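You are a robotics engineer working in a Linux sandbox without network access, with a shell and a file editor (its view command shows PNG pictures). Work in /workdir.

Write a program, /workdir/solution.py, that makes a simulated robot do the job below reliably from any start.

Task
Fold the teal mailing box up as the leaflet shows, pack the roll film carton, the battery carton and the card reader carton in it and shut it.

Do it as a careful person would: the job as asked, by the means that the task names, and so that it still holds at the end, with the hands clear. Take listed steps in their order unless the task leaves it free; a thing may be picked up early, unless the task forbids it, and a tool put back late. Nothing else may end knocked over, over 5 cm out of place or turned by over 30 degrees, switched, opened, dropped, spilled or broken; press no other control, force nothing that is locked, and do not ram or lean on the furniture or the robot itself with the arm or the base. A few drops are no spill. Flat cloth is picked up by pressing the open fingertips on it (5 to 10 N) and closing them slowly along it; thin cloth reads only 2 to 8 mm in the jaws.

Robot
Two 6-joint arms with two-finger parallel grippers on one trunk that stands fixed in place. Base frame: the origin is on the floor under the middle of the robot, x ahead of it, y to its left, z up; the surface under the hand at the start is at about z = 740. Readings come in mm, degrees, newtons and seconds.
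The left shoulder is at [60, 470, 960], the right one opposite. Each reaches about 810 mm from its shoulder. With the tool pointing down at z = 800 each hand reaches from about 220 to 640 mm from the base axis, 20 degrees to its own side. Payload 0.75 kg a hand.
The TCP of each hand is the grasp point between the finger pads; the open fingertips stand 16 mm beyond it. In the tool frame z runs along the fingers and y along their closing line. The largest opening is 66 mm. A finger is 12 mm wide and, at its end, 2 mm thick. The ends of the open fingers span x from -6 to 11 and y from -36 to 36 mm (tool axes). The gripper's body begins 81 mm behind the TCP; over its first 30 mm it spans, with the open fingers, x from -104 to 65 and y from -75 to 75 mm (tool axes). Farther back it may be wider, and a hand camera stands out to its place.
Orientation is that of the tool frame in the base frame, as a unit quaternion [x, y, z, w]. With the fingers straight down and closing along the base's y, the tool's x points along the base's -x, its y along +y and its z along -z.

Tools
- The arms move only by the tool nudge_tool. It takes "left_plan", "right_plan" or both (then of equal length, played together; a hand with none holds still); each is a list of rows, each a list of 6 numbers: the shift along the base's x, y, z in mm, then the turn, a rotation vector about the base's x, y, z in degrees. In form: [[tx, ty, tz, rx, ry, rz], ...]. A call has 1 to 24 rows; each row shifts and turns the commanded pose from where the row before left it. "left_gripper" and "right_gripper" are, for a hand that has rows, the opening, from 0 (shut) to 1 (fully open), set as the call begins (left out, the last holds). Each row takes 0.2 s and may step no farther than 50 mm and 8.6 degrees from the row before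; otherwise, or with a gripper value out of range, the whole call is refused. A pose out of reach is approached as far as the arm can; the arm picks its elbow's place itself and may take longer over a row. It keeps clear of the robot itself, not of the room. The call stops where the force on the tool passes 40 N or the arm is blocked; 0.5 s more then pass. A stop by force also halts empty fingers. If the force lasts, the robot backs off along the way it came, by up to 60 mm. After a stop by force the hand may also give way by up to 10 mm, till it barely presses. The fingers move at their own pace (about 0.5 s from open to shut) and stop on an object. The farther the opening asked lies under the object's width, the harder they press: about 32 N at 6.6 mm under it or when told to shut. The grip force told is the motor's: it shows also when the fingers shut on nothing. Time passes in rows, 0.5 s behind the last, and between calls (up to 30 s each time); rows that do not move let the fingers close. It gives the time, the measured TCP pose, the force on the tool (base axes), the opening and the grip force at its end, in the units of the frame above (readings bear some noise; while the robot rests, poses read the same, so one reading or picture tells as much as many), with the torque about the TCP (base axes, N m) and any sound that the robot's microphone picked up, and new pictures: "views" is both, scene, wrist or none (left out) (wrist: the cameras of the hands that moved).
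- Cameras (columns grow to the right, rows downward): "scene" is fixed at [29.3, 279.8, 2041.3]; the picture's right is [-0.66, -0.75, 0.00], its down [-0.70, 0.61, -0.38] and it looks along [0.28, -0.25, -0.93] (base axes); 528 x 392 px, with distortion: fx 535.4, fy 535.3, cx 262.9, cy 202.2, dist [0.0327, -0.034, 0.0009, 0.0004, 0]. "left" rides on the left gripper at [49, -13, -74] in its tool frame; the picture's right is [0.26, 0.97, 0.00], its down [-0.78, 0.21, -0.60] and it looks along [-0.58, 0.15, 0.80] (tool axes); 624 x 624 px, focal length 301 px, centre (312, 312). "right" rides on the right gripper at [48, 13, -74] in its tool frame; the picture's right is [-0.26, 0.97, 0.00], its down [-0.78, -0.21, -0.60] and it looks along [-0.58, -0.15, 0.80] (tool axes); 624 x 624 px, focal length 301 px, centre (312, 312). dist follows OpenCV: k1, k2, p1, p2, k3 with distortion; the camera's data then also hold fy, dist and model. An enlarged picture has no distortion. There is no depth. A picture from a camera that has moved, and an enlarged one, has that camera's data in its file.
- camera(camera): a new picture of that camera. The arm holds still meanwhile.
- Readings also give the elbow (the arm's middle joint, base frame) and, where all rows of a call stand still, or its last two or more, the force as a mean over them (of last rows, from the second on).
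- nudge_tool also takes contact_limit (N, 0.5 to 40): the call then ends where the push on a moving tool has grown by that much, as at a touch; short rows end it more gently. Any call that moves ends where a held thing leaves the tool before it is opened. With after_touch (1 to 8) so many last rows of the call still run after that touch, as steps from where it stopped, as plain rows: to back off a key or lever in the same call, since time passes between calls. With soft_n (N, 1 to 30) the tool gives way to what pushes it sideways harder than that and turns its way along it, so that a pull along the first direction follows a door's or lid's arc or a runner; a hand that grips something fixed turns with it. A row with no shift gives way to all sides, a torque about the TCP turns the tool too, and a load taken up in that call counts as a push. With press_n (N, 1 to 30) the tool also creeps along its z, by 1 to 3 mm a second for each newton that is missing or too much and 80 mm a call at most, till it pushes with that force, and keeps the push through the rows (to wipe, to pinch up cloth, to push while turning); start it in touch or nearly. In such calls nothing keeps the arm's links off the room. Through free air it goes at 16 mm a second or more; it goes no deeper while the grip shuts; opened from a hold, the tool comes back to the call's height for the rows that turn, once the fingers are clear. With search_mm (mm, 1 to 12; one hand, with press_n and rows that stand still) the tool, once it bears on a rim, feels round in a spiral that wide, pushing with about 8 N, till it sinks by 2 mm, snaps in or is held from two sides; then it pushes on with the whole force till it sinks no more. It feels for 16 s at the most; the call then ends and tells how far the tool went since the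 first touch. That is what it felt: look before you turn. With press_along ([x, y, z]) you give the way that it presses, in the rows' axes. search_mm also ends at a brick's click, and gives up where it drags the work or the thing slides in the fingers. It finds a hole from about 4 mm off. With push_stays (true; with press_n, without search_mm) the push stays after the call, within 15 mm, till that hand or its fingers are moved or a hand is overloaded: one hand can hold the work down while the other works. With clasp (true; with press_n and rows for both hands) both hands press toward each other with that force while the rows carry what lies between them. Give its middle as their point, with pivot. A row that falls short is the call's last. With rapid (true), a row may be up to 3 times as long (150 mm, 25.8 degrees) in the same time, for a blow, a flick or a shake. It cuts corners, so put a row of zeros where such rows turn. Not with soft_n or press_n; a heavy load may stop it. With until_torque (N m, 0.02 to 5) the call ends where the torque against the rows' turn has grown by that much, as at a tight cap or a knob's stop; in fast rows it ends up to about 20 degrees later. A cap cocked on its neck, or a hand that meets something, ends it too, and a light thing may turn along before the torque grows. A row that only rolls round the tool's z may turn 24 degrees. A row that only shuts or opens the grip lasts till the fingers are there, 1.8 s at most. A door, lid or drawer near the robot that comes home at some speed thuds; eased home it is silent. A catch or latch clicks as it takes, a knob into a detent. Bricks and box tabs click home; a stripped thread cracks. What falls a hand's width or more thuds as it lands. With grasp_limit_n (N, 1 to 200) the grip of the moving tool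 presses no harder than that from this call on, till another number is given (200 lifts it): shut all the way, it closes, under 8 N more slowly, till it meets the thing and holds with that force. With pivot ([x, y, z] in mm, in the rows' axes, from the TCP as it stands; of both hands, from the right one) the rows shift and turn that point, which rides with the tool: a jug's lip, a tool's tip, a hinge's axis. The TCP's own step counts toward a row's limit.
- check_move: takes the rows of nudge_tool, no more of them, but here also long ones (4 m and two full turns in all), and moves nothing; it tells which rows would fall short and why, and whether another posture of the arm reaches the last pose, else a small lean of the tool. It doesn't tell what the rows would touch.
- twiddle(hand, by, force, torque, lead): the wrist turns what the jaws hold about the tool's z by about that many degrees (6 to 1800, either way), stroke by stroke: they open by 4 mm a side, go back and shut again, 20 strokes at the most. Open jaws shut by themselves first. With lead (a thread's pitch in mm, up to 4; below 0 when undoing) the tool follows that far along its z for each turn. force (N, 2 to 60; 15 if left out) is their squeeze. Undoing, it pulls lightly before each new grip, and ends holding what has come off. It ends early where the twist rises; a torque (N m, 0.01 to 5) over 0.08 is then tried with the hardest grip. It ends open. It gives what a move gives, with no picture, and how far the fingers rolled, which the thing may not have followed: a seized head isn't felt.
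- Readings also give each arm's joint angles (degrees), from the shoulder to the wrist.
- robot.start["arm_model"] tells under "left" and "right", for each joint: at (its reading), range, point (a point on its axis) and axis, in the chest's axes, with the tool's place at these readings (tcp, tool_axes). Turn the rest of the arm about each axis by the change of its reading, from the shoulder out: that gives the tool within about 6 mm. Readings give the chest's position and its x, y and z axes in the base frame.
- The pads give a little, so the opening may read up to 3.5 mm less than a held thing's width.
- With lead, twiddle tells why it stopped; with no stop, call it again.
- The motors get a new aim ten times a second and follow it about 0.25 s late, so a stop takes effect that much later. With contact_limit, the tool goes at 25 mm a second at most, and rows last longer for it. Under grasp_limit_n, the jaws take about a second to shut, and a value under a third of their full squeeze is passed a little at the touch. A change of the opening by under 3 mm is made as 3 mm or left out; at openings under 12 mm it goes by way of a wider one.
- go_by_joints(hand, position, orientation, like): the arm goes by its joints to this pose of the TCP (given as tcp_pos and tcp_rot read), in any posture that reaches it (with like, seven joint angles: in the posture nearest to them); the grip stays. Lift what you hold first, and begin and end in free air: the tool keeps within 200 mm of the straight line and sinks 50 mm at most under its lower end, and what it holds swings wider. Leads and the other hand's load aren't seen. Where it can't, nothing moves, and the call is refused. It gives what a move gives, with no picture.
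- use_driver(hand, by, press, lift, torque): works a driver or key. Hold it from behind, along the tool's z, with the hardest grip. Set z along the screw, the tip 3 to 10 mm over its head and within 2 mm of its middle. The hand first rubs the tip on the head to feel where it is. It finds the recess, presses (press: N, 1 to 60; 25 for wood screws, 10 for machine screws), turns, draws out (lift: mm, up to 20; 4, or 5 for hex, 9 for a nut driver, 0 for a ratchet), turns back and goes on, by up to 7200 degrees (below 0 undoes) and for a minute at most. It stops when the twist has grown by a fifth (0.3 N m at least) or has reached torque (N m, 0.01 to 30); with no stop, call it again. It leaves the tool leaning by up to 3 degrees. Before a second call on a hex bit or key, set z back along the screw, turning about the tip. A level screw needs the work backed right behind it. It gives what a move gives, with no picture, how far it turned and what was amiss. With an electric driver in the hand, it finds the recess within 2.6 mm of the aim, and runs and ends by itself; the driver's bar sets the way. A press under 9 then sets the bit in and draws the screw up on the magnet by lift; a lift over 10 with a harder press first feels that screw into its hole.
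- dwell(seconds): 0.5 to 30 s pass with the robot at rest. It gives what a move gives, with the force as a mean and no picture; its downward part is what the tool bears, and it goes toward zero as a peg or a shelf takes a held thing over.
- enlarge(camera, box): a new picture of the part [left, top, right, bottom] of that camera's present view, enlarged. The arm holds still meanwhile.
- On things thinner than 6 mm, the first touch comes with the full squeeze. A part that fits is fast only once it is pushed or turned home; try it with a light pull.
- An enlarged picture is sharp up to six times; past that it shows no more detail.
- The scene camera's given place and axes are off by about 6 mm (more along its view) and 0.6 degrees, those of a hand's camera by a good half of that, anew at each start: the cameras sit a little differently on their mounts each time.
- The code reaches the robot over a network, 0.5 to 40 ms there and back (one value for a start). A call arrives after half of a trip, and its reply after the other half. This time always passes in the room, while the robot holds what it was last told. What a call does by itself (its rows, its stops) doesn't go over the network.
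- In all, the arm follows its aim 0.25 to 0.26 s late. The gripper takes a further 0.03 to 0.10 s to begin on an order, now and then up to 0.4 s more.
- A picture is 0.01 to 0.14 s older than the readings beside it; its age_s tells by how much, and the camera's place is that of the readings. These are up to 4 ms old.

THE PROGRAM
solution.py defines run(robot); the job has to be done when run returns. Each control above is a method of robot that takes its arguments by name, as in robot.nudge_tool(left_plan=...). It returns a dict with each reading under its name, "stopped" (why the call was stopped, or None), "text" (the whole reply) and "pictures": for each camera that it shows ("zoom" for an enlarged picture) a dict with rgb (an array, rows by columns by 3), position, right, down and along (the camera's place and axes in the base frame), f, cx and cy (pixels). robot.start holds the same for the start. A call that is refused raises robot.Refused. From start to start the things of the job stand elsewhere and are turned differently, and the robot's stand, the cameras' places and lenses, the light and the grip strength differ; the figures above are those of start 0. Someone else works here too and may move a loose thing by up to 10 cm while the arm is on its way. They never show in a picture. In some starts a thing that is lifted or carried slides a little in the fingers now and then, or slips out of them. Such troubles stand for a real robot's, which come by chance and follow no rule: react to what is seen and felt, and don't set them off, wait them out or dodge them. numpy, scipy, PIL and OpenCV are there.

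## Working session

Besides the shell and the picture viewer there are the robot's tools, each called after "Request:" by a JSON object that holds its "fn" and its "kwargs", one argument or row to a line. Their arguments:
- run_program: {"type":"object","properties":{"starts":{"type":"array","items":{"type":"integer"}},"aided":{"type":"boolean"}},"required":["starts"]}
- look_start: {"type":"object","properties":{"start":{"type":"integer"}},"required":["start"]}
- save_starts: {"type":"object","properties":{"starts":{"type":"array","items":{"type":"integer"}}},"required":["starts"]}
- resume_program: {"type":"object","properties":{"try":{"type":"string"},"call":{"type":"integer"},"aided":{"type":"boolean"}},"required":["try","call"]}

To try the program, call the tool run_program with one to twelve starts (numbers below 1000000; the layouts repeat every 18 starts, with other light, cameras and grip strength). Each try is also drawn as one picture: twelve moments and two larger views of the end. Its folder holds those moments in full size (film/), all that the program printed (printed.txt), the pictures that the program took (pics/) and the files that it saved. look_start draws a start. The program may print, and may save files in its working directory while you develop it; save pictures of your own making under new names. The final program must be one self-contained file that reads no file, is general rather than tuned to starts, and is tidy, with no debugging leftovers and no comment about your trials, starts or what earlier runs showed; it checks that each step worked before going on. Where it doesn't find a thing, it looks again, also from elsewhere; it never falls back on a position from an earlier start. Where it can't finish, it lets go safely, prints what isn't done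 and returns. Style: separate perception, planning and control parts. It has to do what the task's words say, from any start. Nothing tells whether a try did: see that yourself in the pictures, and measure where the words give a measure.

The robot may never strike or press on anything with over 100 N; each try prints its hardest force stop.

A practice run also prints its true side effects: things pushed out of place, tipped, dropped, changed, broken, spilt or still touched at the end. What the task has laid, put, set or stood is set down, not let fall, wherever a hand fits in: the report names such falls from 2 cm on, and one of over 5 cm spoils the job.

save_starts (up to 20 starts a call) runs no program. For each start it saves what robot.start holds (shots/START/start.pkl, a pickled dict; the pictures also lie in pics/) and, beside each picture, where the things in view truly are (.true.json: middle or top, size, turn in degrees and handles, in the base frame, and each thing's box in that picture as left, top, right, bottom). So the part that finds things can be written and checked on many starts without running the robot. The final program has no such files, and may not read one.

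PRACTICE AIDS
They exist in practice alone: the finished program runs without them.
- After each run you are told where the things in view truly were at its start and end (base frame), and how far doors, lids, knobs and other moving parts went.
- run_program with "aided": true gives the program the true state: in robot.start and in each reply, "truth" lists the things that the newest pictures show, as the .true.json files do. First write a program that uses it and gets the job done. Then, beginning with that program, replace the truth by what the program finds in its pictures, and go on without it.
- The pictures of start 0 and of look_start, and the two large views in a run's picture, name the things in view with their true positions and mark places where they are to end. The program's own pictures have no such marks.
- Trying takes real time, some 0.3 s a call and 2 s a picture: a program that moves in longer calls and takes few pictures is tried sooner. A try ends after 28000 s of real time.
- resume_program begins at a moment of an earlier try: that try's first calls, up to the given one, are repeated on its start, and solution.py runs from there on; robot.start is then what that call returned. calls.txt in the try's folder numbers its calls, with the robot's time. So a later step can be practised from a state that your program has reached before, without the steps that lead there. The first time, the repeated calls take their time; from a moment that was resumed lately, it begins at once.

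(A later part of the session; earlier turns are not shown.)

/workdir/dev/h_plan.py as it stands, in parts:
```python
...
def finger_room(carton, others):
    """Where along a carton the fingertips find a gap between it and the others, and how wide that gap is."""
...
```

```bash
cd /workdir && diff -ru old/dev_v2 dev -x __pycache__ | head -400; cat mk.sh final.sh
```

```text
diff -ru -x __pycache__ old/dev_v2/g_eyes.py dev/g_eyes.py
--- old/dev_v2/g_eyes.py	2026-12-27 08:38:41.239992893 +0000
+++ dev/g_eyes.py	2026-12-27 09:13:52.268064305 +0000
@@ -22,6 +22,9 @@
 class Eyes:
     """Takes pictures and keeps the knowledge of the world up to date."""
 
+    # The corners of the table within reach on the robot's right, and of that together with the box's place:
+    BESIDE, AROUND = (vec(210, -480), vec(690, 80)), (vec(210, -480), vec(690, 260))
+
     def __init__(self, rig, hands, world):
         self.rig, self.hands, self.world, self.arms = rig, hands, world, rig.arms
         self.scene, self.doubted = Picture(rig.robot.start["pictures"]["scene"]).told_pose, None
@@ -126,25 +129,31 @@
             self.doubted = world.corners()
             raise Trouble("the box has been moved")
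 
-    def table_views(self, low, high, first):
-        """Views of the table between two corners: one from the scene camera, and some from the right hand, which
-        begin with the given one."""
-        box, table = self.world.box, self.world.box[2, 3]
-        spots = [None, (400, -300), (540, -200), (380, -80), box[:2, 3]]
-        for spot in spots[first:] + spots[:first]:
-            with suppress(Trouble):
-                if spot is None:
-                    self.hands.withdraw()
-                    yield self.scene_view(block(*zip(low, high), (table, table), 200))
-                else:
-                    yield self.view_from_above("right", vec(*spot, table), 240)
+    def table_view(self, low, high, spot=None):
+        """The table between two corners as the scene camera sees it, or the right hand from above a spot."""
+        table = self.world.box[2, 3]
+        if spot is not None:
+            return self.view_from_above("right", vec(*spot, table), 240)
+        self.hands.withdraw()
+        return self.scene_view(block(*zip(low, high), (table, table), 200))
+
+    def glance(self, names):
+        """Those of these cartons that the scene camera shows clearly."""
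+        view = self.table_view(*self.BESIDE)
+        cartons = [find_carton(*view, name, *self.BESIDE, self.world.box[2, 3] + BOARD) for name in names]
+        return [carton for carton in cartons if carton.clearness > CLEAR]
 
     def find(self, name, repeat):
         """Finds a carton on the table. If it has been tried before, it may have fallen, even into the box."""
         box, table, fallen = self.world.box, self.world.box[2, 3], repeat > 0
-        low, high, best = vec(210, -480), vec(690, 260 if fallen else 80), None
-        for view in self.table_views(low, high, max(repeat - 2, 0)):
-            carton = find_carton(*view, name, low, high, table + BOARD, fallen)
+        region, best, first = self.AROUND if fallen else self.BESIDE, None, max(repeat - 2, 0)
+        spots = [None, (400, -300), (540, -200), (380, -80), box[:2, 3]]
+        for spot in spots[first:] + spots[:first]:
+            try:
+                view = self.table_view(*region, spot)
+            except Trouble:
+                continue
+            carton = find_carton(*view, name, *region, table + BOARD, fallen)
             if is_over_base(apply(inverse(box), carton.place[:3, 3])):
                 middle = carton.place[:2, 3]
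                 carton = find_carton(*view, name, middle - 20, middle + 20, table + CARD, fallen)
diff -ru -x __pycache__ old/dev_v2/h_plan.py dev/h_plan.py
--- old/dev_v2/h_plan.py	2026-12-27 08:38:41.239780400 +0000
+++ dev/h_plan.py	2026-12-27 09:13:52.267615514 +0000
@@ -648,12 +648,24 @@
             yield place
 
 
-def carton_grips():
+def finger_room(carton, others):
+    """Where along a carton the fingertips find a gap between it and the others, and how wide that gap is."""
+    around = Room(pose(-1000 * EZ), {}, cartons=others)
+
+    def gap_at(along):
+        flanks = block((along - 7, along + 7), vec(-0.5, 0.5) * carton.size[1], (5, 5), 7)
+        return around.to_card(apply(carton.place, flanks))
+
+    along = max((0, 8, -8, 16, -16), key=lambda along: min(gap_at(along), 12))
+    return along, gap_at(along)
+
+
+def carton_grips(along):
     """Tool poses, in a carton's frame, that grip it across its width, the best liked first."""
     for cost, lean, tilt in sorted((abs(lean) / 10 + abs(tilt) / 3, lean, tilt) for lean, tilt
                                    in product((0, 12, -12, 24, -24, 34, -34), (0, 5, -5, 10, -10))):
         for flip in (1, -1):
-            yield cost, placed((0, 0, 5), turn(EX * tilt) @ turn(EY * lean) @ facing(-EZ, flip * EX), (-1, 0, 16))
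+            yield cost, placed((along, 0, 5), turn(EX * tilt) @ turn(EY * lean) @ facing(-EZ, flip * EX), (-1, 0, 16))
 
 
 def onto_carton(place, grip, opening):
@@ -661,7 +673,7 @@
     return Stroke(opening, touches=(), lower=[Mark(pose(z * EZ) @ place @ grip, speed=100) for z in (HOVER, 0)])
 
 
-def best_carry(arm, carton, opening, goal, room):
+def best_carry(arm, carton, along, opening, goal, room):
     """The grip with which the arm, its jaws this far open, can best take a carton to a place in the base frame.
     Gives its worth, the grip, and the carton's pose there."""
     def margin(place, grip, opening):
@@ -669,7 +681,7 @@
         return found[0][0] if found else -np.inf
 
     best = -np.inf,
-    for cost, grip in carton_grips():
+    for cost, grip in carton_grips(along):
         if ENOUGH - cost <= best[0]:
             break
         taking = margin(carton.place, grip, opening)
diff -ru -x __pycache__ old/dev_v2/k_job.py dev/k_job.py
--- old/dev_v2/k_job.py	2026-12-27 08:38:41.240100082 +0000
+++ dev/k_job.py	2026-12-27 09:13:52.268976723 +0000
@@ -303,21 +303,23 @@
         self.world.expect(back=26.0)
         self.hands.rise(*HANDS, by=30)
 
-    def plan_carry(self, carton):
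-        """The hand, its opening, its grip and the carton's place in the box, all in the base frame."""
+    def plan_carry(self, carton, others):
+        """The hand, its opening, its grip and the carton's place in the box, in the base frame. The jaws open only
+        so far that their tips come down midway between the carton and the others."""
         world, room = self.world, self.world.room()
         places = list(islice(packing_places(carton, world.packed.values()), 6))
+        along, gap = finger_room(carton, others)
         for spare, place, hand in product((24, 10), places, HANDS[::-1]):
-            opening = min(carton.size[1] + spare, 66)
-            worth, *carry = best_carry(self.arms[hand], carton, opening, world.box @ place, room)
+            opening = min(round(carton.size[1] + np.clip(gap - 2, 7, spare)), 66)
+            worth, *carry = best_carry(self.arms[hand], carton, along, opening, world.box @ place, room)
             if worth > -np.inf:
                 return hand, opening, *carry
         raise Trouble("no hand can take the carton to the box")
 
-    def hover_over(self, carton):
+    def hover_over(self, carton, others):
         """Brings a hand close over a carton. Gives the carton as seen from there and how it is to be carried."""
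         for _ in range(4):
-            hand, opening, grip, goal = self.plan_carry(carton)
+            hand, opening, grip, goal = self.plan_carry(carton, others)
             self.hands.withdraw([other(hand)])
             self.hands.travel(hand, pose(HOVER * EZ) @ carton.place @ grip, opening)
             for height in (HOVER, 42):
@@ -376,9 +378,9 @@
         self.rig.play({}, {hand: carton.size[1] + 9}, rest=2, grasp_limit_n=200)
         hands.move(hand, Mark(pose(25 * EZ) @ place @ held, speed=80), Mark(above, speed=100))
 
-    def carry(self, carton):
+    def carry(self, carton, others):
         """Takes a carton to its place in the box, or else back to where it was. Gives it as it is then seen."""
-        carton, hand, grip, goal = self.hover_over(carton)
+        carton, hand, grip, goal = self.hover_over(carton, others)
         held = self.pick(hand, carton, grip)
         try:
             self.put(hand, carton, held, goal)
@@ -395,9 +397,10 @@
         def lies_well(carton):
             return is_packed(carton.seen_from(inverse(world.box)), world.packed.values())
 
+        others = self.eyes.glance(set(CARTONS).difference(world.packed, [name]))
         carton = self.eyes.find(name, self.repeat)
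         if not (self.repeat > 1 and carton.clearness > CLEAR and lies_well(carton)):
-            carton = self.carry(carton)
+            carton = self.carry(carton, others)
         if not lies_well(carton):
             raise Trouble("the carton doesn't lie where it was to go")
         world.packed[name] = carton.seen_from(inverse(world.box))
diff -ru -x __pycache__ old/dev_v2/z_dev.py dev/z_dev.py
--- old/dev_v2/z_dev.py	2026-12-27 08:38:41.240128561 +0000
+++ dev/z_dev.py	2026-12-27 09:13:52.269642470 +0000
@@ -51,6 +51,7 @@
 G=globals()
 after(G,'best_fit',show); after(G,'find_carton',cstr); after(Eyes,'find_in_hand',lambda r,s,h,c,g:log('  in hand',r[:3,3]-g[:3,3],truth().get(c.name+' carton',{}).get('tilt')))
 after(CartonSearch,'fit',lambda r,s,*a:log('  hand fit',r.place[:2,3],round(yaw_of(r.place),1),'c%.2f'%r.clearness) if s.level==0 else None)
+after(G,'finger_room',lambda r,*a:log('  room',r[0],round(min(r[1],99),1)))
 after(G,'best_team',lambda r,*a:log('  worth %.1f'%r[0]) if r[0]>-np.inf else None)
 after(G,'calibrate',lambda r,s,b:log('  calib',len(s),r[1][:3,3],round(yaw_of(r[1]),1),tstr()))
 after(G,'astray',lambda r,*a:log(f'  #{ncall()} astray %.2f'%r) if r>0.15 else None)
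#!/bin/bash
# usage: mk.sh [extra.py|-] [checkpoint.pkl]   (dev build)
cd /workdir/dev; cat [a-y]_*.py viz.py z_dev.py > ../solution.py
if [ -n "$1" ] && [ "$1" != - ]; then cat "$1" >> ../solution.py; fi
if [ -n "$2" ]; then echo "BLOB='$(base64 -w0 /workdir/runs/$2)'" >> ../solution.py; fi
python3 -m py_compile ../solution.py
#!/bin/bash
cd /workdir/dev; cat [a-y]_*.py > ../solution.py; python3 -m py_compile ../solution.py; md5sum ../solution.py; wc ../solution.py
```

```bash
cd /workdir && sed -n 295,468p dev/k_job.py
```

```text
        for force, squeeze in ((8, 10), (16, 10), (25, 10), (15, 7)):
            hands.lean_on(hand, -force * EZ, rest=3, openings={hand: 0}, grasp_limit_n=squeeze)
        hands.lean_on(hand, NO_PUSH, openings={hand: 20}, grasp_limit_n=200)

    def raise_lid(self, *creases):
        hand, stroke = self.held_down(lambda arm: lid_lifts(self.world.angles), [(0, 20), (0, 0)])
        self.world.creased.update(creases)
        self.hands.perform(hand, stroke)
        self.world.expect(back=26.0)
        self.hands.rise(*HANDS, by=30)

    def plan_carry(self, carton, others):
        """The hand, its opening, its grip and the carton's place in the box, in the base frame. The jaws open only
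        so far that their tips come down midway between the carton and the others."""
        world, room = self.world, self.world.room()
        places = list(islice(packing_places(carton, world.packed.values()), 6))
        along, gap = finger_room(carton, others)
        for spare, place, hand in product((24, 10), places, HANDS[::-1]):
            opening = min(round(carton.size[1] + np.clip(gap - 2, 7, spare)), 66)
            worth, *carry = best_carry(self.arms[hand], carton, along, opening, world.box @ place, room)
            if worth > -np.inf:
                return hand, opening, *carry
        raise Trouble("no hand can take the carton to the box")

    def hover_over(self, carton, others):
        """Brings a hand close over a carton. Gives the carton as seen from there and how it is to be carried."""
        for _ in range(4):
            hand, opening, grip, goal = self.plan_carry(carton, others)
            self.hands.withdraw([other(hand)])
            self.hands.travel(hand, pose(HOVER * EZ) @ carton.place @ grip, opening)
            for height in (HOVER, 42):
                self.hands.move(hand, Mark(pose(height * EZ) @ carton.place @ grip, speed=60), rest=1)
                seen = self.eyes.find_below(hand, carton)
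                shift = inverse(carton.place) @ seen.place
                carton = seen.seen_from(turn_about(seen.place[:3, 3], EZ * 180 * round(yaw_of(shift) / 180)))
                if np.linalg.norm(shift[:2, 3]) > height / 7 or abs(wrap(yaw_of(shift), 180)) > 10:
                    break
            else:
                return carton, hand, grip, goal
        raise Trouble("the carton doesn't stay in one place")

    def pick(self, hand, carton, grip):
        """Feels for what the carton lies on, grips the carton and lifts it. Gives the tool's pose in its frame."""
        hands, arm, table = self.hands, self.arms[hand], self.world.box[2, 3]

        def lowest():
            return apply(arm.tool, finger_points(round(arm.opening)))[:, 2].min()

        def lower(level, speed):
            tool = carton.place @ grip
            tool[2, 3] += level - apply(tool, finger_points(round(arm.opening)))[:, 2].min()
            hands.move(hand, Mark(tool, speed=speed), rest=1)

        hands.move(hand, Mark(pose(38 * EZ) @ carton.place @ grip))
        support = np.inf
        for level, speed in ((6, 80), (1, 40), (-4, 40), (-9, 40), (-13, 40)):
            lower(table + BOARD + level, speed)
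            support, before = lowest(), support
            if support > min(before - 2, table + BOARD + 17):
                break
        if support > table + BOARD + 12:
            raise Trouble("a finger has landed on something")
        lower(support + 3, 60)
        self.rig.play({}, {hand: 0}, rest=4, grasp_limit_n=18)
        if abs(arm.opening - carton.size[1]) > 6:
            raise Trouble("the carton isn't in the fingers")
        held = inverse(pose((support - carton.place[2, 3]) * EZ) @ carton.place) @ arm.tool
        held[1, 3] = grip[1, 3]
        hands.move(hand, Mark(pose(25 * EZ) @ arm.aimed_tool, speed=80), carrying=True)
        return held

    def put(self, hand, carton, held, place):
        """Carries the carton to a place, sets it down there and lets go."""
        hands, arm = self.hands, self.arms[hand]
        above = pose(HOVER * EZ) @ place @ held
        self.rig.play({hand: route(arm, above, round(arm.opening), self.world.room(), None, lowest=95)}, carrying=True)
        held = self.eyes.find_in_hand(hand, carton, held)
        if arm.opening < carton.size[1] - 8:
            raise Trouble("the carton has slipped out")
        hands.move(hand, Mark(pose(15 * EZ) @ place @ held, speed=100), Mark(pose(5 * EZ) @ place @ held, speed=40),
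                   rest=1, carrying=True)
        hands.settle(hand, within=2.5, carrying=True)
        hands.move(hand, Mark(place @ held, arm.push - 2 * EZ, 30), rest=1, carrying=True)
        self.rig.play({}, {hand: carton.size[1] + 9}, rest=2, grasp_limit_n=200)
        hands.move(hand, Mark(pose(25 * EZ) @ place @ held, speed=80), Mark(above, speed=100))

    def carry(self, carton, others):
        """Takes a carton to its place in the box, or else back to where it was. Gives it as it is then seen."""
        carton, hand, grip, goal = self.hover_over(carton, others)
        held = self.pick(hand, carton, grip)
        try:
            self.put(hand, carton, held, goal)
        except Trouble:
            if self.arms[hand].opening > carton.size[1] - 8 and self.arms[hand].pinching:
                self.put(hand, carton, held, carton.place)
            raise
        return self.eyes.find_below(hand, Carton(carton.name, goal, carton.size, 1.0))

    def pack(self, name):
        """A carton that already lies well in the box is left there only if it couldn't be set down anew."""
        world = self.world

        def lies_well(carton):
            return is_packed(carton.seen_from(inverse(world.box)), world.packed.values())

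        others = self.eyes.glance(set(CARTONS).difference(world.packed, [name]))
        carton = self.eyes.find(name, self.repeat)
        if not (self.repeat > 1 and carton.clearness > CLEAR and lies_well(carton)):
            carton = self.carry(carton, others)
        if not lies_well(carton):
            raise Trouble("the carton doesn't lie where it was to go")
        world.packed[name] = carton.seen_from(inverse(world.box))

    def shut(self, *creases):
        world, hands = self.world, self.hands
        world.creased.update(creases)
        if is_tucked(world.angles):
            hand, stroke = hands.team(lambda arm: lid_presses(world.angles))
            hands.reach(hand, stroke)
            self.eyes.confirm()
            hands.perform(hand, stroke, "press", rest=1)
            hands.sink(hand)
            hands.perform(hand, stroke, "ease")
        else:
            self.tuck()
        world.expect(**SHUT)
        hands.rise(*HANDS, by=40)
        hands.withdraw()
        self.rig.call("dwell", seconds=5)

    def tuck(self):
        """One hand tips the lid over. The other takes it from there, tucks the flap in and lays the lid level."""
        world, hands = self.world, self.hands
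        helper, push, stroke = hands.team(lambda arm: lid_pushes(world.angles), lambda arm: flap_pushes(world.angles))
        hand = other(helper)
        hands.reach(hand, stroke)
        self.eyes.confirm()
        hands.perform(hand, stroke, "press")
        hands.reach(helper, push)
        hands.perform(helper, push, "lift", "fold")
        hands.perform(hand, stroke, "take", rest=1)
        hands.perform(helper, push, "prop", "brace")
        for run in ("fold", "tuck", "shut"):
            hands.perform(hand, stroke, run, rest=1)
        caught = hands.height(hand) > 73
        if not caught:
            hands.sink(hand)
        hands.perform(hand, stroke, "ease")
        hands.perform(helper, push, "ease")
        if caught:
            world.expect(back=47.0, lid=39.0, flap=60.0)
            raise Trouble("the flap has caught on the front wall")

    def press_home(self):
        """Presses once more on the double front wall, which rises a little in its slots as time goes by."""
        hands = self.hands
        hand, stroke = hands.team(lambda arm: strip_presses((-20, 20), -66))
        self.hold(hand, stroke)
        hands.press_harder(hand, reading=34)
        hands.lean_on(hand, self.arms[hand].push @ self.world.box[:3, :3], rest=6)
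        hands.rise(hand)


def run(robot):
    job = Job(robot)
    try:
        job.work()
    except Exception as trouble:
        print("Stopped:", trouble)
        with suppress(Trouble, robot.Refused):
            job.hands.let_go(*HANDS)
            job.hands.withdraw()
    left = [step[0] for step in job.open_steps()]
    print("Not done: " + ", ".join(left) if left else "The box is folded, packed and shut.")
```

```bash
cd /workdir && cat dev/z_dev.py && cat dry.py && cat tmp/xdrop.py && cat tmp/chk.py
```

```text
import pickle,time,base64,os,traceback,builtins
np.set_printoptions(precision=1,suppress=True,linewidth=220)
LOG=open('log.txt','w'); CALLS=[]; JOB=[None]; BASE=[0]; TRUTH={}; T0=time.time()
def log(*a): builtins.print(*a,file=LOG,flush=True)
def print(*a): builtins.print(*a); log('PRINT',*a)
SHORT={'left side':'sideL','right side':'sideR','left front ear':'earFL','right front ear':'earFR','left back ear':'earBL','right back ear':'earBR','front wall':'front','wall top':'top','inner wall':'inner','back wall':'back','lid':'lid','lid flap':'flap','left lid wing':'wingL','right lid wing':'wingR'}
def truth(): return {t['name'].replace('teal mailing box','').strip():t for t in JOB[0].rig.reply.get('truth',[])}
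def tstr():
    T=truth()
    s=('T '+' '.join('%.0f'%v for v in (*T['']['centre'][:2],T['']['yaw']))+(f"/{T['']['tilt']}" if T['']['tilt'] else '') if '' in T else 'T')
    return s+' '+' '.join(f"{SHORT[n]}={t['now']:.0f}" for n,t in sorted(T.items()) if n in SHORT and abs(t['now'])>1.5)
def ncall(): return len(CALLS)+BASE[0]
def astr(a): return ' '.join(f'{k}={v:.0f}' for k,v in a.items() if abs(v)>2)
def tipstr(h):
    job=JOB[0]; a=job.arms[h]; B=job.world.box; p=apply(inverse(B)@a.tool,(3,0,16)); w=apply(inverse(B)@a.aimed_tool,(3,0,16))
    f=lambda v:' '.join('%.0f'%x for x in v)
    return f"{h[0].upper()}[{f(p)}] e[{f(p-w)}] F[{f(vec(*job.rig.reply[h+'_force'])@B[:3,:3])}] o{a.opening:.1f}"
TAG=['']; NOW=[0]
_call=Rig.call
def call(self,name,**kw):
    r=_call(self,name,**kw); NOW[0]=r.get('t',NOW[0])
    CALLS.append((name,kw,{k:(v if k!='pictures' else {c:{a:(b if a!='rgb' else cv2.imencode('.png',b)[1]) for a,b in p.items()} for c,p in v.items()}) for k,v in r.items()},{h:(a.sent,a.wanted,a.heading,a.model.errors) for h,a in self.arms.items()}))
    if name in('nudge_tool','go_by_joints','dwell') and not os.environ.get('DRY'):
        for l in r['text'].split('\n'):
            if not l.startswith(('stops so far','t:','left_','right_','chest','left joints','right joints')): log(f'  #{ncall()} !!',l[:160])
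        if name=='nudge_tool' and TAG[0] not in('travel','withdraw','survey','rise'): log(f'  #{ncall()}',TAG[0],*[tipstr(h) for h in HANDS if h+'_plan' in kw],tstr())
    return r
Rig.call=call
def tagged(cls,name,label=None):
    f=getattr(cls,name)
    def g(self,*a,**k):
        old=TAG[0]; TAG[0]=label(*a) if label else name
        try: return f(self,*a,**k)
        finally: TAG[0]=old
    setattr(cls,name,g)
for n in('travel','withdraw','rise','lean_on','press_harder','settle','freeze','sink'): tagged(Hands,n)
tagged(Eyes,'survey'); tagged(Hands,'perform',lambda h,s,*r:'+'.join(r or s.runs))
for n in('pick','put','drag','roll_front'): tagged(Job,n)
def after(owner,name,note):
    f=owner[name] if isinstance(owner,dict) else getattr(owner,name)
    def g(*a,**k):
        r=f(*a,**k); note(r,*a); return r
    owner.__setitem__(name,g) if isinstance(owner,dict) else setattr(owner,name,g)
def show(fit,*a):
    c,b,an=fit.state(); os.makedirs('fits',exist_ok=True)
    log(f'  #{ncall()} fit {fit.share():.2f} as {astray(fit.picture,c,b,an):.2f} box',b[:2,3],round(yaw_of(b),1),astr(an),'|',tstr())
    cv2.imwrite(f'fits/{ncall():03d}.jpg',draw_fit(fit)); pickle.dump((a[1:],CALLS[-1][2].get('pictures')),open(f'fits/{ncall():03d}.pkl','wb'))
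def cstr(c,*a):
    if c is None: return log(f'  #{ncall()} carton None')
    t=truth().get(c.name+' carton'); log(f'  #{ncall()} carton',c.name,c.place[:3,3],round(yaw_of(c.place),1),c.size[1],'c%.2f'%c.clearness,'| T',t and (t['centre'],t['yaw'],t.get('tilt')))
G=globals()
after(G,'best_fit',show); after(G,'find_carton',cstr); after(Eyes,'find_in_hand',lambda r,s,h,c,g:log('  in hand',r[:3,3]-g[:3,3],truth().get(c.name+' carton',{}).get('tilt')))
after(CartonSearch,'fit',lambda r,s,*a:log('  hand fit',r.place[:2,3],round(yaw_of(r.place),1),'c%.2f'%r.clearness) if s.level==0 else None)
after(G,'finger_room',lambda r,*a:log('  room',r[0],round(min(r[1],99),1)))
after(G,'best_team',lambda r,*a:log('  worth %.1f'%r[0]) if r[0]>-np.inf else None)
after(G,'calibrate',lambda r,s,b:log('  calib',len(s),r[1][:3,3],round(yaw_of(r[1]),1),tstr()))
after(G,'astray',lambda r,*a:log(f'  #{ncall()} astray %.2f'%r) if r>0.15 else None)
_attempt=Job.attempt
def attempt(self,what,action,*things):
    checkpoint(self,ncall()); log(f"== #{ncall()} t={NOW[0]:.0f} real={time.time()-T0:.0f}",what,self.tries[what],*[(t[:2,3],round(yaw_of(t))) for t in things if not isinstance(t,str)])
    if STOP and STOP(self,what): raise SystemExit
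    return _attempt(self,what,action,*things)
Job.attempt=attempt; STOP=None
def checkpoint(job,name):
    os.makedirs('ck',exist_ok=True); w=dict(job.world.__dict__); w['packed']={k:c.__dict__ for k,c in w['packed'].items()}
    scene=dict(job.rig.robot.start['pictures']['scene']); scene['rgb']=np.zeros(scene['rgb'].shape[:2]+(0,),'u1')
    arms={h:{**{k:v for k,v in a.__dict__.items() if k not in('model','told')},'errors':a.model.errors} for h,a in job.arms.items()}
    pickle.dump(dict(n=ncall(),world=w,arms=arms,scene=scene,cam=job.eyes.scene,tries=dict(job.tries),lifted=job.lifted,passed=job.passed,parked=job.hands.parked),open(f'ck/{name:03d}.pkl','wb'))
def restore(robot,blob):
    st=pickle.loads(base64.b64decode(blob)); BASE[0]=st['n']; robot.start.setdefault('pictures',{})['scene']=st['scene']
    job=Job.__new__(Job); job.rig=Rig.__new__(Rig); job.rig.robot=robot; job.arms=job.rig.arms={h:Arm(h) for h in HANDS}; job.rig.reply=robot.start
    job.world=World(); job.world.__dict__.update(st['world']); job.world.packed={k:Carton(**c) for k,c in job.world.packed.items()}
    job.hands=Hands(job.rig,job.world); job.hands.parked=st['parked']
    job.eyes=Eyes.__new__(Eyes); job.eyes.__dict__.update(rig=job.rig,hands=job.hands,world=job.world,arms=job.arms,scene=st['cam'],doubted=None,survey=lambda:None)
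    job.tries=Counter({k:min(v,1) for k,v in st['tries'].items()} if KEEP else {}); job.repeat=0; job.lifted=set(st.get('lifted',())); job.passed=set(st.get('passed',()))
    for h,a in st['arms'].items(): job.arms[h].model=ArmModel(h,a.pop('errors')); job.arms[h].__dict__.update(a)
    return job
KEEP=False
_run=run; _Job=Job
def run(robot):
    job=JOB[0]=restore(robot,BLOB) if 'BLOB' in G else _Job(robot)
    G['Job']=lambda r:job
    try: main(job) if 'main' in G else _run(robot)
    except SystemExit: pass
    except Exception: log(traceback.format_exc()); builtins.print('CRASH')
    finally: pickle.dump(CALLS,open('log.pkl','wb')); log('end real s',round(time.time()-T0),'t',NOW[0],dict(job.tries))
# dry run of the whole job with a perfect robot and no pictures: python3 dry.py LAYOUT...
import os,sys,json,glob; os.environ['DRY']='1'
os.makedirs('/workdir/tmp/dry'+sys.argv[1],exist_ok=True); os.chdir('/workdir/tmp/dry'+sys.argv[1])
src=open('/workdir/solution.py').read()
for s in sys.argv[1:]:
    exec(src)
    st=pickle.load(open(f'/workdir/shots/{s}/start.pkl','rb'))
    TT={t['name']:t for t in json.load(open(glob.glob(f'/workdir/shots/{s}/pics/*scene.true.json')[0]))['things']}
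    class R:
        start=st
        class Refused(Exception): pass
    N=[0]; T=[0]
    def _call(self,name,**kw):
        for h,a in self.arms.items():
            a.readings=a.wanted if a.wanted is not None else a.readings
            if h+'_gripper' in kw: a.opening=kw[h+'_gripper']*66 or W[0]
        N[0]+=1; T[0]+=0.5+0.2*len(kw.get('left_plan') or kw.get('right_plan') or []); self.reply=dict(stopped=None,text='',pictures={},t=T[0]); return self.reply
    W=[50]
    def survey(self):
        for h in HANDS: self.rig.jump(h,self.hands.parked[h])
        t=TT['teal mailing box']; self.world.box=flat_pose(*t['centre'][:2],t['yaw'],740); self.world.far=max(490,self.world.corners()[:,0].max()-30)
    def find(self,n,*a):
        t=TT[n+' carton']; W[0]=CARTONS[n][1]; return Carton(n,flat_pose(*t['centre'][:2],t['yaw'],748),CARTONS[n],1)
    def look(self,*a): W[0]=50; self.hands.withdraw()
    Eyes.survey=survey; Eyes.look=look; Eyes.confirm=lambda s:None; Eyes.find=find; Eyes.glance=lambda s,N:[find(s,n) for n in N]; Eyes.find_below=lambda s,h,c,*a:c; Eyes.find_in_hand=lambda s,h,c,g:g
    exec(os.environ.get('PRE',''))
    run(R()); builtins.print(s,'calls',N[0],'sim s',round(T[0]),'real',round(time.time()-T0),' '.join(l.split()[1] if l.startswith('  worth') else '|'+l.split()[-2][:5] for l in open('log.txt') if l.startswith(('  worth','=='))))

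SHARE={'roll film':0.5,'battery':0.72,'card reader':1.0}
_put=Job.put
def put(self,hand,carton,held,place):
    if carton.name in SHARE:
        arm=self.arms[hand]; path=route(arm,pose(HOVER*EZ)@place@held,round(arm.opening),self.world.room(),None,lowest=95)
        self.rig.play({hand:path[:max(1,round(len(path)*SHARE.pop(carton.name)))]},carrying=True)
        self.rig.play({},{hand:66},rest=3); self.rig.play({},{hand:0},rest=3)
        raise Trouble('test drop')
    _put(self,hand,carton,held,place)
Job.put=put
STOP=lambda job,what: what=="shutting the lid"
import sys,glob,re
import cv2,numpy as np
exec(open('dev/viz.py').read())
run=sys.argv[1]; A=[];B=[]
for d in sorted(glob.glob(f'runs/{run}_start*'),key=lambda d:int(d.split('start')[1])):
    P=sorted(glob.glob(d+'/pics/*.png'),key=lambda p:int(re.search(r'/(\d+)_',p.split('pics')[1]).group(1)))
    for L,kind in((A,('right','left')),(B,('zoom',))):
        m=cv2.imread([p for p in P if p[:-4].split('_')[-1] in kind][-1]); cv2.putText(m,d.split('start')[1],(8,40),0,1.3,(0,0,255),3); L.append(m[:430] if L is A else m)
tile(A,4,400,'tmp/t.png'); tile(B,4,400,'tmp/t2.png')
```

```bash
cd /workdir && python3 - <<'E'
p='dev/k_job.py'; s=open(p).read()
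s=s.replace("along, gap = finger_room(carton, others)","along, space = finger_room(carton, others)").replace("np.clip(gap - 2, 7, spare)","np.clip(space - 2, 7, spare)")
open(p,'w').write(s)
E
./mk.sh - && (timeout 500 python3 dry.py 0 > tmp/d0.txt 2>&1 & timeout 500 python3 dry.py 15 > tmp/d15.txt 2>&1; wait); cat tmp/d0.txt tmp/d15.txt | cut -c1-600; grep -h room tmp/dry0/log.txt tmp/dry15/log.txt; grep -n "class Room" -A48 dev/h_plan.py
```

```text
The box is folded, packed and shut.
0 calls 364 sim s 818 real 66 |155.] |wall 16.0 |wall 10.1 |155.] |wall 14.7 |wall -2.4 1.0 |ear -8.4 9.4 |ear 6.1 |172.] |ear 9.6 |ear 13.5 |wall 10.7 |110.] |wall 12.2 |wall 6.3 |wall 7.7 |50.]) 9.6 14.0 |wing 14.7 |wing 11.0 |60.]) 9.6 16.0 |wing 15.2 |wing 9.2 |43.]) 10.2 16.0 |flap 16.0 |flap 12.3 |ear 3.5 |ear -1.1 |wall 10.4 |carto |carto |carto |lid 9.6 |home 15.5 15.5
The box is folded, packed and shut.
15 calls 398 sim s 908 real 73 |222.7 |195.6 |161.2 |131.6 |155.] |wall 16.0 |wall 10.1 |155.] |wall 14.7 |wall -2.4 1.0 |ear -10.0 9.4 |ear 6.1 |172.] |ear 6.7 |ear 10.7 |wall 10.7 |110.] |wall 12.2 |wall 6.3 |wall 7.7 |50.]) 9.6 14.0 |wing 14.7 |wing 11.0 |60.]) 9.6 16.0 |wing 15.2 |wing 9.2 |43.]) 10.2 16.0 |flap 16.0 |flap 12.3 |ear 3.5 |ear -1.1 |wall 10.4 |carto |carto |carto |lid 9.6 |home 15.5 15.5
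  room 0 49.5
  room 0 43.9
  room 0 99
  room 0 49.3
  room 0 44.6
  room 0 99
144:class Room:
145-    """What a hand has to keep clear of: the robot's plate, the table, the card, the leaflet that leans back beyond
146-    FAR, and the things that lie to the RIGHT."""
147-
148-    FAR, FAR_SLOPE = 490.0, 0.5
149-    RIGHT, RIGHT_HEIGHT = -60.0, 42.0
150-
151-    def __init__(self, box, angles, far=FAR, cartons=()):
152-        self.table, self.far = box[2, 3], far
153-        self.cards = {name: (inverse(box @ m), np.r_[PANELS[name][3].min(0), 0], np.r_[PANELS[name][3].max(0), CARD])
154-                      for name, m in panel_poses(angles).items()}
155-        self.lying = {name for name, m in panel_poses(angles).items() if m[2, 2] > 0.99}
156-        for carton in cartons:
157-            self.cards[carton.name] = inverse(carton.place), carton.size * (-0.5, -0.5, 0), carton.size * (0.5, 0.5, 1)
158-
159-    def to_card(self, points, but=()):
160-        nearest = np.inf
161-        for name, (back, low, high) in self.cards.items():
162-            if name not in but:
163-                p = apply(back, points)
164-                nearest = min(nearest, np.linalg.norm(np.maximum(np.maximum(low - p, p - high), 0), axis=1).min())
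165-        return nearest
166-
167-    def clearance(self, tools, opening, working=True, but=()):
168-        """The least distance (mm) of a hand at these poses. Working fingers may touch the table and the card."""
169-        fingers, body = (np.concatenate([apply(tool, part) for tool in tools])
170-                         for part in (finger_points(opening), BODY))
171-        x, y, z = np.concatenate([fingers, body]).T
172-        free = body if working else np.concatenate([fingers, body])
173-        height = z - self.table
174-        return min(np.maximum(x - PLATE_X, z - PLATE_Z).min(),
175-                   np.maximum(self.far + self.FAR_SLOPE * height - x, self.RIGHT - y).min(),
176-                   np.maximum(y - self.RIGHT, height - self.RIGHT_HEIGHT).min() if not working else np.inf,
177-                   free[:, 2].min() - self.table, self.to_card(free, but) - 4)
178-
179-
180-def slack(arm, tools):
181-    """How many degrees the arm keeps from its joints' ends, from a stretched elbow and from a straight wrist."""
182-    q, least = posture(arm, tools[0]), np.inf
183-    for tool in tools:
184-        q = None if q is None else arm.kin.solve(tool, q)
185-        if q is None:
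186-            return -99.0
187-        least = min(least, arm.kin.margin(q) - 3, q[2] - 27, q[4] - 10, 110 - abs(q[3]))
188-    return least
189-
190-
191-def strained_slack(arm, mark, opening):
192-    """A push is made by aiming beyond the mark. That aim, too, has to be in reach and clear of the robot."""
```

Request:
{"fn": "run_program", "kwargs": {
  "starts": [59,54,31,57],
  "aided": true
}}

```text
start 59: the program ran to its end; ended at 1381 s after 602 calls; force stops 0; side effects: none; picture: runs/077_start59/film.png
truly, at the start (base frame, mm): teal mailing box middle [352.0, 77.0, 741.0], turned -2.0 degrees; roll film carton middle [535.0, -252.0, 762.0], turned 82.0 degrees; teal mailing box inside top [352.0, 79.0, 743.0], turned -2.0 degrees; battery carton middle [453.0, -231.0, 759.0], turned 73.0 degrees; card reader carton middle [369.0, -217.0, 758.0], turned 81.0 degrees; white plug middle [450.0, -380.0, 745.0], turned -90.0 degrees; green plug middle [447.0, -414.0, 746.0], turned -90.0 degrees; mail order work board middle [452.0, -234.0, 744.0], turned 78.0 degrees; yellow plug middle [439.0, -451.0, 747.0], turned -90.0 degrees; teal mailing box front wall middle [348.0, -21.0, 741.0], turned to -0.0 degrees (shut 90.0, open 0.0); teal mailing box back wall middle [356.0, 175.0, 741.0], turned to -0.0 degrees (shut 90.0, open 0.0); teal mailing box left side middle [239.0, 82.0, 741.0], turned to -0.0 degrees (shut 90.0, open 0.0); teal mailing box right side middle [465.0, 72.0, 741.0], turned to -0.0 degrees (shut 90.0, open 0.0); teal mailing box wall top middle [346.0, -51.0, 741.0], turned to -0.0 degrees (shut 90.0, open 0.0); teal mailing box left front ear middle [235.0, -15.0, 741.0], turned to -0.0 degrees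 (shut 90.0, open 0.0); teal mailing box left back ear middle [243.0, 180.0, 741.0], turned to 0.0 degrees (shut 90.0, open 0.0)
truly, at the end (base frame, mm): teal mailing box middle [326.0, 25.0, 741.0], turned -1.0 degrees; teal mailing box inside top [326.0, 26.0, 743.0], turned -1.0 degrees; yellow plug middle [439.0, -451.0, 747.0], turned -90.0 degrees; green plug middle [447.0, -414.0, 746.0], turned -90.0 degrees; white plug middle [450.0, -380.0, 745.0], turned -90.0 degrees; mail order work board middle [453.0, -233.0, 744.0], turned 78.0 degrees; yellow lead middle [620.0, -450.0, 743.0]; green lead middle [620.0, -415.0, 743.0]; white lead middle [620.0, -380.0, 743.0]
truly, parts that move: teal mailing box front wall turns from 90 (shut) to 0 (open) degrees: -0 at the start, -0.3 to 91.2 on the way, 89.5 at the end; teal mailing box back wall turns from 90 (shut) to 0 (open) degrees: -0 at the start, -1.3 to 90.5 on the way, 88 at the end; teal mailing box left side turns from 90 (shut) to 0 (open) degrees: -0 at the start, -0 to 142 on the way, 89.2 at the end; teal mailing box right side turns from 90 (shut) to 0 (open) degrees: -0 at the start, -0 to 138.7 on the way, 89.2 at the end; teal mailing box wall top turns from 90 (shut) to 0 (open) degrees: -0 at the start, -0 to 90.1 on the way, 88.8 at the end; teal mailing box left front ear turns from 90 (shut) to 0 (open) degrees: -0 at the start, -13.6 to 142.5 on the way, 89.6 at the end; teal mailing box left back ear turns from 90 (shut) to 0 (open) degrees: 0 at the start, -13.6 to 172 on the way, 89.9 at the end; teal mailing box inner wall turns from 90 (shut) to 0 (open) degrees: -0 at the start, -0 to 120.7 on the way, 91.7 at the end
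While lifting the left side wall: the edge has slipped out of the fingers
While lifting the right wing: the edge has slipped out of the fingers
The box is folded, packed and shut.

start 54: the program ran to its end; ended at 1280 s after 586 calls; force stops 1, the hardest at 40 N; side effects: none; picture: runs/077_start54/film.png
truly, at the start (base frame, mm): teal mailing box middle [409.0, 68.0, 741.0], turned -37.0 degrees; roll film carton middle [421.0, -374.0, 762.0], turned 12.0 degrees; teal mailing box inside top [410.0, 70.0, 743.0], turned -37.0 degrees; battery carton middle [411.0, -289.0, 759.0], turned 3.0 degrees; card reader carton middle [394.0, -206.0, 758.0], turned 11.0 degrees; mail order work board middle [408.0, -290.0, 744.0], turned 8.0 degrees; teal mailing box left front ear middle [260.0, 57.0, 741.0], turned to -0.0 degrees (shut 90.0, open 0.0); teal mailing box front wall middle [351.0, -11.0, 741.0], turned to -0.0 degrees (shut 90.0, open 0.0); teal mailing box wall top middle [333.0, -35.0, 741.0], turned to -0.0 degrees (shut 90.0, open 0.0); teal mailing box inner wall middle [315.0, -58.0, 741.0], turned to -0.0 degrees (shut 90.0, open 0.0); teal mailing box left side middle [318.0, 136.0, 741.0], turned to -0.0 degrees (shut 90.0, open 0.0); white plug middle [550.0, -380.0, 745.0], turned -90.0 degrees; teal mailing box right front ear middle [442.0, -77.0, 741.0], turned to -0.0 degrees (shut 90.0, open 0.0); green plug middle [547.0, -414.0, 746.0], turned -90.0 degrees; yellow plug middle [539.0, -451.0, 747.0], turned -90.0 degrees; teal mailing box right side middle [500.0, 1.0, 741.0], turned to -0.0 degrees (shut 90.0, open 0.0)
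truly, at the end (base frame, mm): teal mailing box middle [337.0, 23.0, 741.0], turned -6.0 degrees; teal mailing box inside top [337.0, 25.0, 743.0], turned -6.0 degrees; mail order work board middle [409.0, -289.0, 744.0], turned 8.0 degrees; yellow plug middle [539.0, -451.0, 747.0], turned -90.0 degrees; blue plug middle [550.0, 560.0, 746.0], turned -90.0 degrees; green plug middle [547.0, -414.0, 746.0], turned -90.0 degrees; red plug middle [550.0, 600.0, 746.0], turned -90.0 degrees; white plug middle [550.0, -380.0, 745.0], turned -90.0 degrees; teal mailing box left back ear middle [287.0, 97.0, 768.0], turned to 89.5 degrees (shut 90.0, open 0.0); teal mailing box back wall middle [344.0, 95.0, 768.0], turned to 87.6 degrees (shut 90.0, open 0.0)
truly, parts that move: teal mailing box left front ear turns from 90 (shut) to 0 (open) degrees: -0 at the start, -10.2 to 143 on the way, 89.6 at the end; teal mailing box front wall turns from 90 (shut) to 0 (open) degrees: -0 at the start, -0.3 to 91 on the way, 89.5 at the end; teal mailing box wall top turns from 90 (shut) to 0 (open) degrees: -0 at the start, -0 to 90.8 on the way, 90.8 at the end; teal mailing box inner wall turns from 90 (shut) to 0 (open) degrees: -0 at the start, -0.1 to 122.3 on the way, 89.6 at the end; teal mailing box left side turns from 90 (shut) to 0 (open) degrees: -0 at the start, -0 to 140.4 on the way, 89.4 at the end; teal mailing box right front ear turns from 90 (shut) to 0 (open) degrees: -0 at the start, -7.9 to 144.6 on the way, 89.6 at the end; teal mailing box right side turns from 90 (shut) to 0 (open) degrees: -0 at the start, -0 to 139.3 on the way, 89.4 at the end; teal mailing box left lid wing turns from 90 (shut) to 0 (open) degrees: 0 at the start, 0 to 172 on the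 way, 90.9 at the end
While lifting the left side wall: the edge has slipped out of the fingers
While lifting the left wing: a move was cut short: stopped in row 7 (left hand): the force on the tool passed its limit at 40 N (the readings are from after the stop); the commanded pose is now the measured one
While lifting the left wing: the edge has slipped out of the fingers
The box is folded, packed and shut.

start 31: the program ran to its end; ended at 1476 s after 628 calls; force stops 0; side effects: none; picture: runs/077_start31/film.png
truly, at the start (base frame, mm): teal mailing box middle [341.0, 126.0, 741.0], turned -11.0 degrees; roll film carton middle [502.0, -159.0, 762.0], turned 93.0 degrees; teal mailing box inside top [341.0, 128.0, 743.0], turned -11.0 degrees; battery carton middle [417.0, -155.0, 759.0], turned 84.0 degrees; card reader carton middle [332.0, -159.0, 758.0], turned 92.0 degrees; teal mailing box right side middle [452.0, 105.0, 741.0], turned to -0.0 degrees (shut 90.0, open 0.0); teal mailing box back wall middle [359.0, 223.0, 741.0], turned to -0.0 degrees (shut 90.0, open 0.0); teal mailing box right back ear middle [470.0, 201.0, 741.0], turned to 0.0 degrees (shut 90.0, open 0.0); teal mailing box front wall middle [323.0, 29.0, 741.0], turned to -0.0 degrees (shut 90.0, open 0.0); teal mailing box right front ear middle [434.0, 10.0, 741.0], turned to -0.0 degrees (shut 90.0, open 0.0); teal mailing box left side middle [230.0, 147.0, 741.0], turned to -0.0 degrees (shut 90.0, open 0.0); teal mailing box wall top middle [317.0, 0.0, 741.0], turned to -0.0 degrees (shut 90.0, open 0.0); teal mailing box lid middle [376.0, 314.0, 741.0], turned to 0.0 degrees (shut 90.0, open 0.0); teal mailing box left back ear middle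 [248.0, 243.0, 741.0], turned to 0.0 degrees (shut 90.0, open 0.0); teal mailing box right lid wing middle [477.0, 299.0, 741.0], turned to 0.0 degrees (shut 90.0, open 0.0); teal mailing box inner wall middle [312.0, -29.0, 741.0], turned to -0.0 degrees (shut 90.0, open 0.0)
truly, at the end (base frame, mm): teal mailing box middle [336.0, 20.0, 741.0], turned -6.0 degrees; teal mailing box inside top [336.0, 21.0, 743.0], turned -6.0 degrees; yellow plug middle [439.0, -351.0, 747.0], turned -90.0 degrees; green plug middle [447.0, -314.0, 746.0], turned -90.0 degrees; white plug middle [450.0, -280.0, 745.0], turned -90.0 degrees; mail order work board middle [417.0, -158.0, 744.0], turned 89.0 degrees; yellow lead middle [620.0, -350.0, 743.0]; green lead middle [620.0, -315.0, 743.0]
truly, parts that move: teal mailing box right side turns from 90 (shut) to 0 (open) degrees: -0 at the start, -0 to 138.8 on the way, 89.3 at the end; teal mailing box back wall turns from 90 (shut) to 0 (open) degrees: -0 at the start, -1.5 to 90.5 on the way, 88.1 at the end; teal mailing box right back ear turns from 90 (shut) to 0 (open) degrees: 0 at the start, -7 to 172 on the way, 91.2 at the end; teal mailing box front wall turns from 90 (shut) to 0 (open) degrees: -0 at the start, -0.4 to 90.8 on the way, 89.5 at the end; teal mailing box right front ear turns from 90 (shut) to 0 (open) degrees: -0 at the start, -7 to 145.6 on the way, 89.6 at the end; teal mailing box left side turns from 90 (shut) to 0 (open) degrees: -0 at the start, -0 to 141.6 on the way, 89.3 at the end; teal mailing box wall top turns from 90 (shut) to 0 (open) degrees: -0 at the start, -0.4 to 90.3 on the way, 90.2 at the end; teal mailing box lid turns from 90 (shut) to 0 (open) degrees: 0 at the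 start, -0.3 to 92.4 on the way, 92.4 at the end
While lifting the right side wall: the edge has slipped out of the fingers
While lifting the right wing: the edge has slipped out of the fingers
The box is folded, packed and shut.

start 57: the program ran to its end; ended at 1117 s after 511 calls; force stops 0; side effects: none; picture: runs/077_start57/film.png
truly, at the start (base frame, mm): teal mailing box middle [429.0, -24.0, 741.0], turned 10.0 degrees; roll film carton middle [544.0, -299.0, 762.0], turned 88.0 degrees; teal mailing box inside top [428.0, -22.0, 743.0], turned 10.0 degrees; battery carton middle [459.0, -287.0, 759.0], turned 79.0 degrees; card reader carton middle [374.0, -284.0, 758.0], turned 87.0 degrees; teal mailing box left back ear middle [301.0, 53.0, 741.0], turned to 0.0 degrees (shut 90.0, open 0.0); teal mailing box left side middle [317.0, -43.0, 741.0], turned to -0.0 degrees (shut 90.0, open 0.0); mail order work board middle [459.0, -291.0, 744.0], turned 84.0 degrees; teal mailing box back wall middle [412.0, 73.0, 741.0], turned to -0.0 degrees (shut 90.0, open 0.0); teal mailing box left front ear middle [334.0, -139.0, 741.0], turned to -0.0 degrees (shut 90.0, open 0.0); teal mailing box left lid wing middle [295.0, 150.0, 741.0], turned to 0.0 degrees (shut 90.0, open 0.0); teal mailing box lid middle [396.0, 165.0, 741.0], turned to 0.0 degrees (shut 90.0, open 0.0); teal mailing box front wall middle [445.0, -121.0, 741.0], turned to -0.0 degrees (shut 90.0, open 0.0); white plug middle [550.0, -430.0, 745.0], turned -90.0 degrees; green plug middle [547.0, -464.0, 746.0], turned -90.0 degrees; teal mailing box inner wall middle [456.0, -179.0, 741.0], turned to -0.0 degrees (shut 90.0, open 0.0)
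truly, at the end (base frame, mm): teal mailing box middle [334.0, 27.0, 741.0], turned -6.0 degrees; teal mailing box inside top [334.0, 28.0, 743.0], turned -6.0 degrees; blue plug middle [550.0, 510.0, 746.0], turned -90.0 degrees; yellow plug middle [539.0, -501.0, 747.0], turned -90.0 degrees; red plug middle [550.0, 550.0, 746.0], turned -90.0 degrees; green plug middle [547.0, -464.0, 746.0], turned -90.0 degrees; mail order work board middle [459.0, -290.0, 744.0], turned 84.0 degrees; white plug middle [550.0, -430.0, 745.0], turned -90.0 degrees; teal mailing box left back ear middle [283.0, 101.0, 768.0], turned to 89.4 degrees (shut 90.0, open 0.0); teal mailing box back wall middle [341.0, 99.0, 768.0], turned to 87.6 degrees (shut 90.0, open 0.0)
truly, parts that move: teal mailing box left back ear turns from 90 (shut) to 0 (open) degrees: 0 at the start, -12.1 to 172 on the way, 89.4 at the end; teal mailing box left side turns from 90 (shut) to 0 (open) degrees: -0 at the start, -0 to 141.4 on the way, 89.2 at the end; teal mailing box back wall turns from 90 (shut) to 0 (open) degrees: -0 at the start, -1.6 to 90.5 on the way, 87.6 at the end; teal mailing box left front ear turns from 90 (shut) to 0 (open) degrees: -0 at the start, -12.1 to 145.1 on the way, 89.6 at the end; teal mailing box left lid wing turns from 90 (shut) to 0 (open) degrees: 0 at the start, 0 to 172 on the way, 90.8 at the end; teal mailing box lid turns from 90 (shut) to 0 (open) degrees: 0 at the start, -0.4 to 91.8 on the way, 91.8 at the end; teal mailing box front wall turns from 90 (shut) to 0 (open) degrees: -0 at the start, -0.2 to 90.9 on the way, 89.5 at the end; teal mailing box inner wall turns from 90 (shut) to 0 (open) degrees: -0 at the start, -0.2 to 122 on the way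, 91.3 at the end
While lifting the left wing: the edge has slipped out of the fingers
The box is folded, packed and shut.
```

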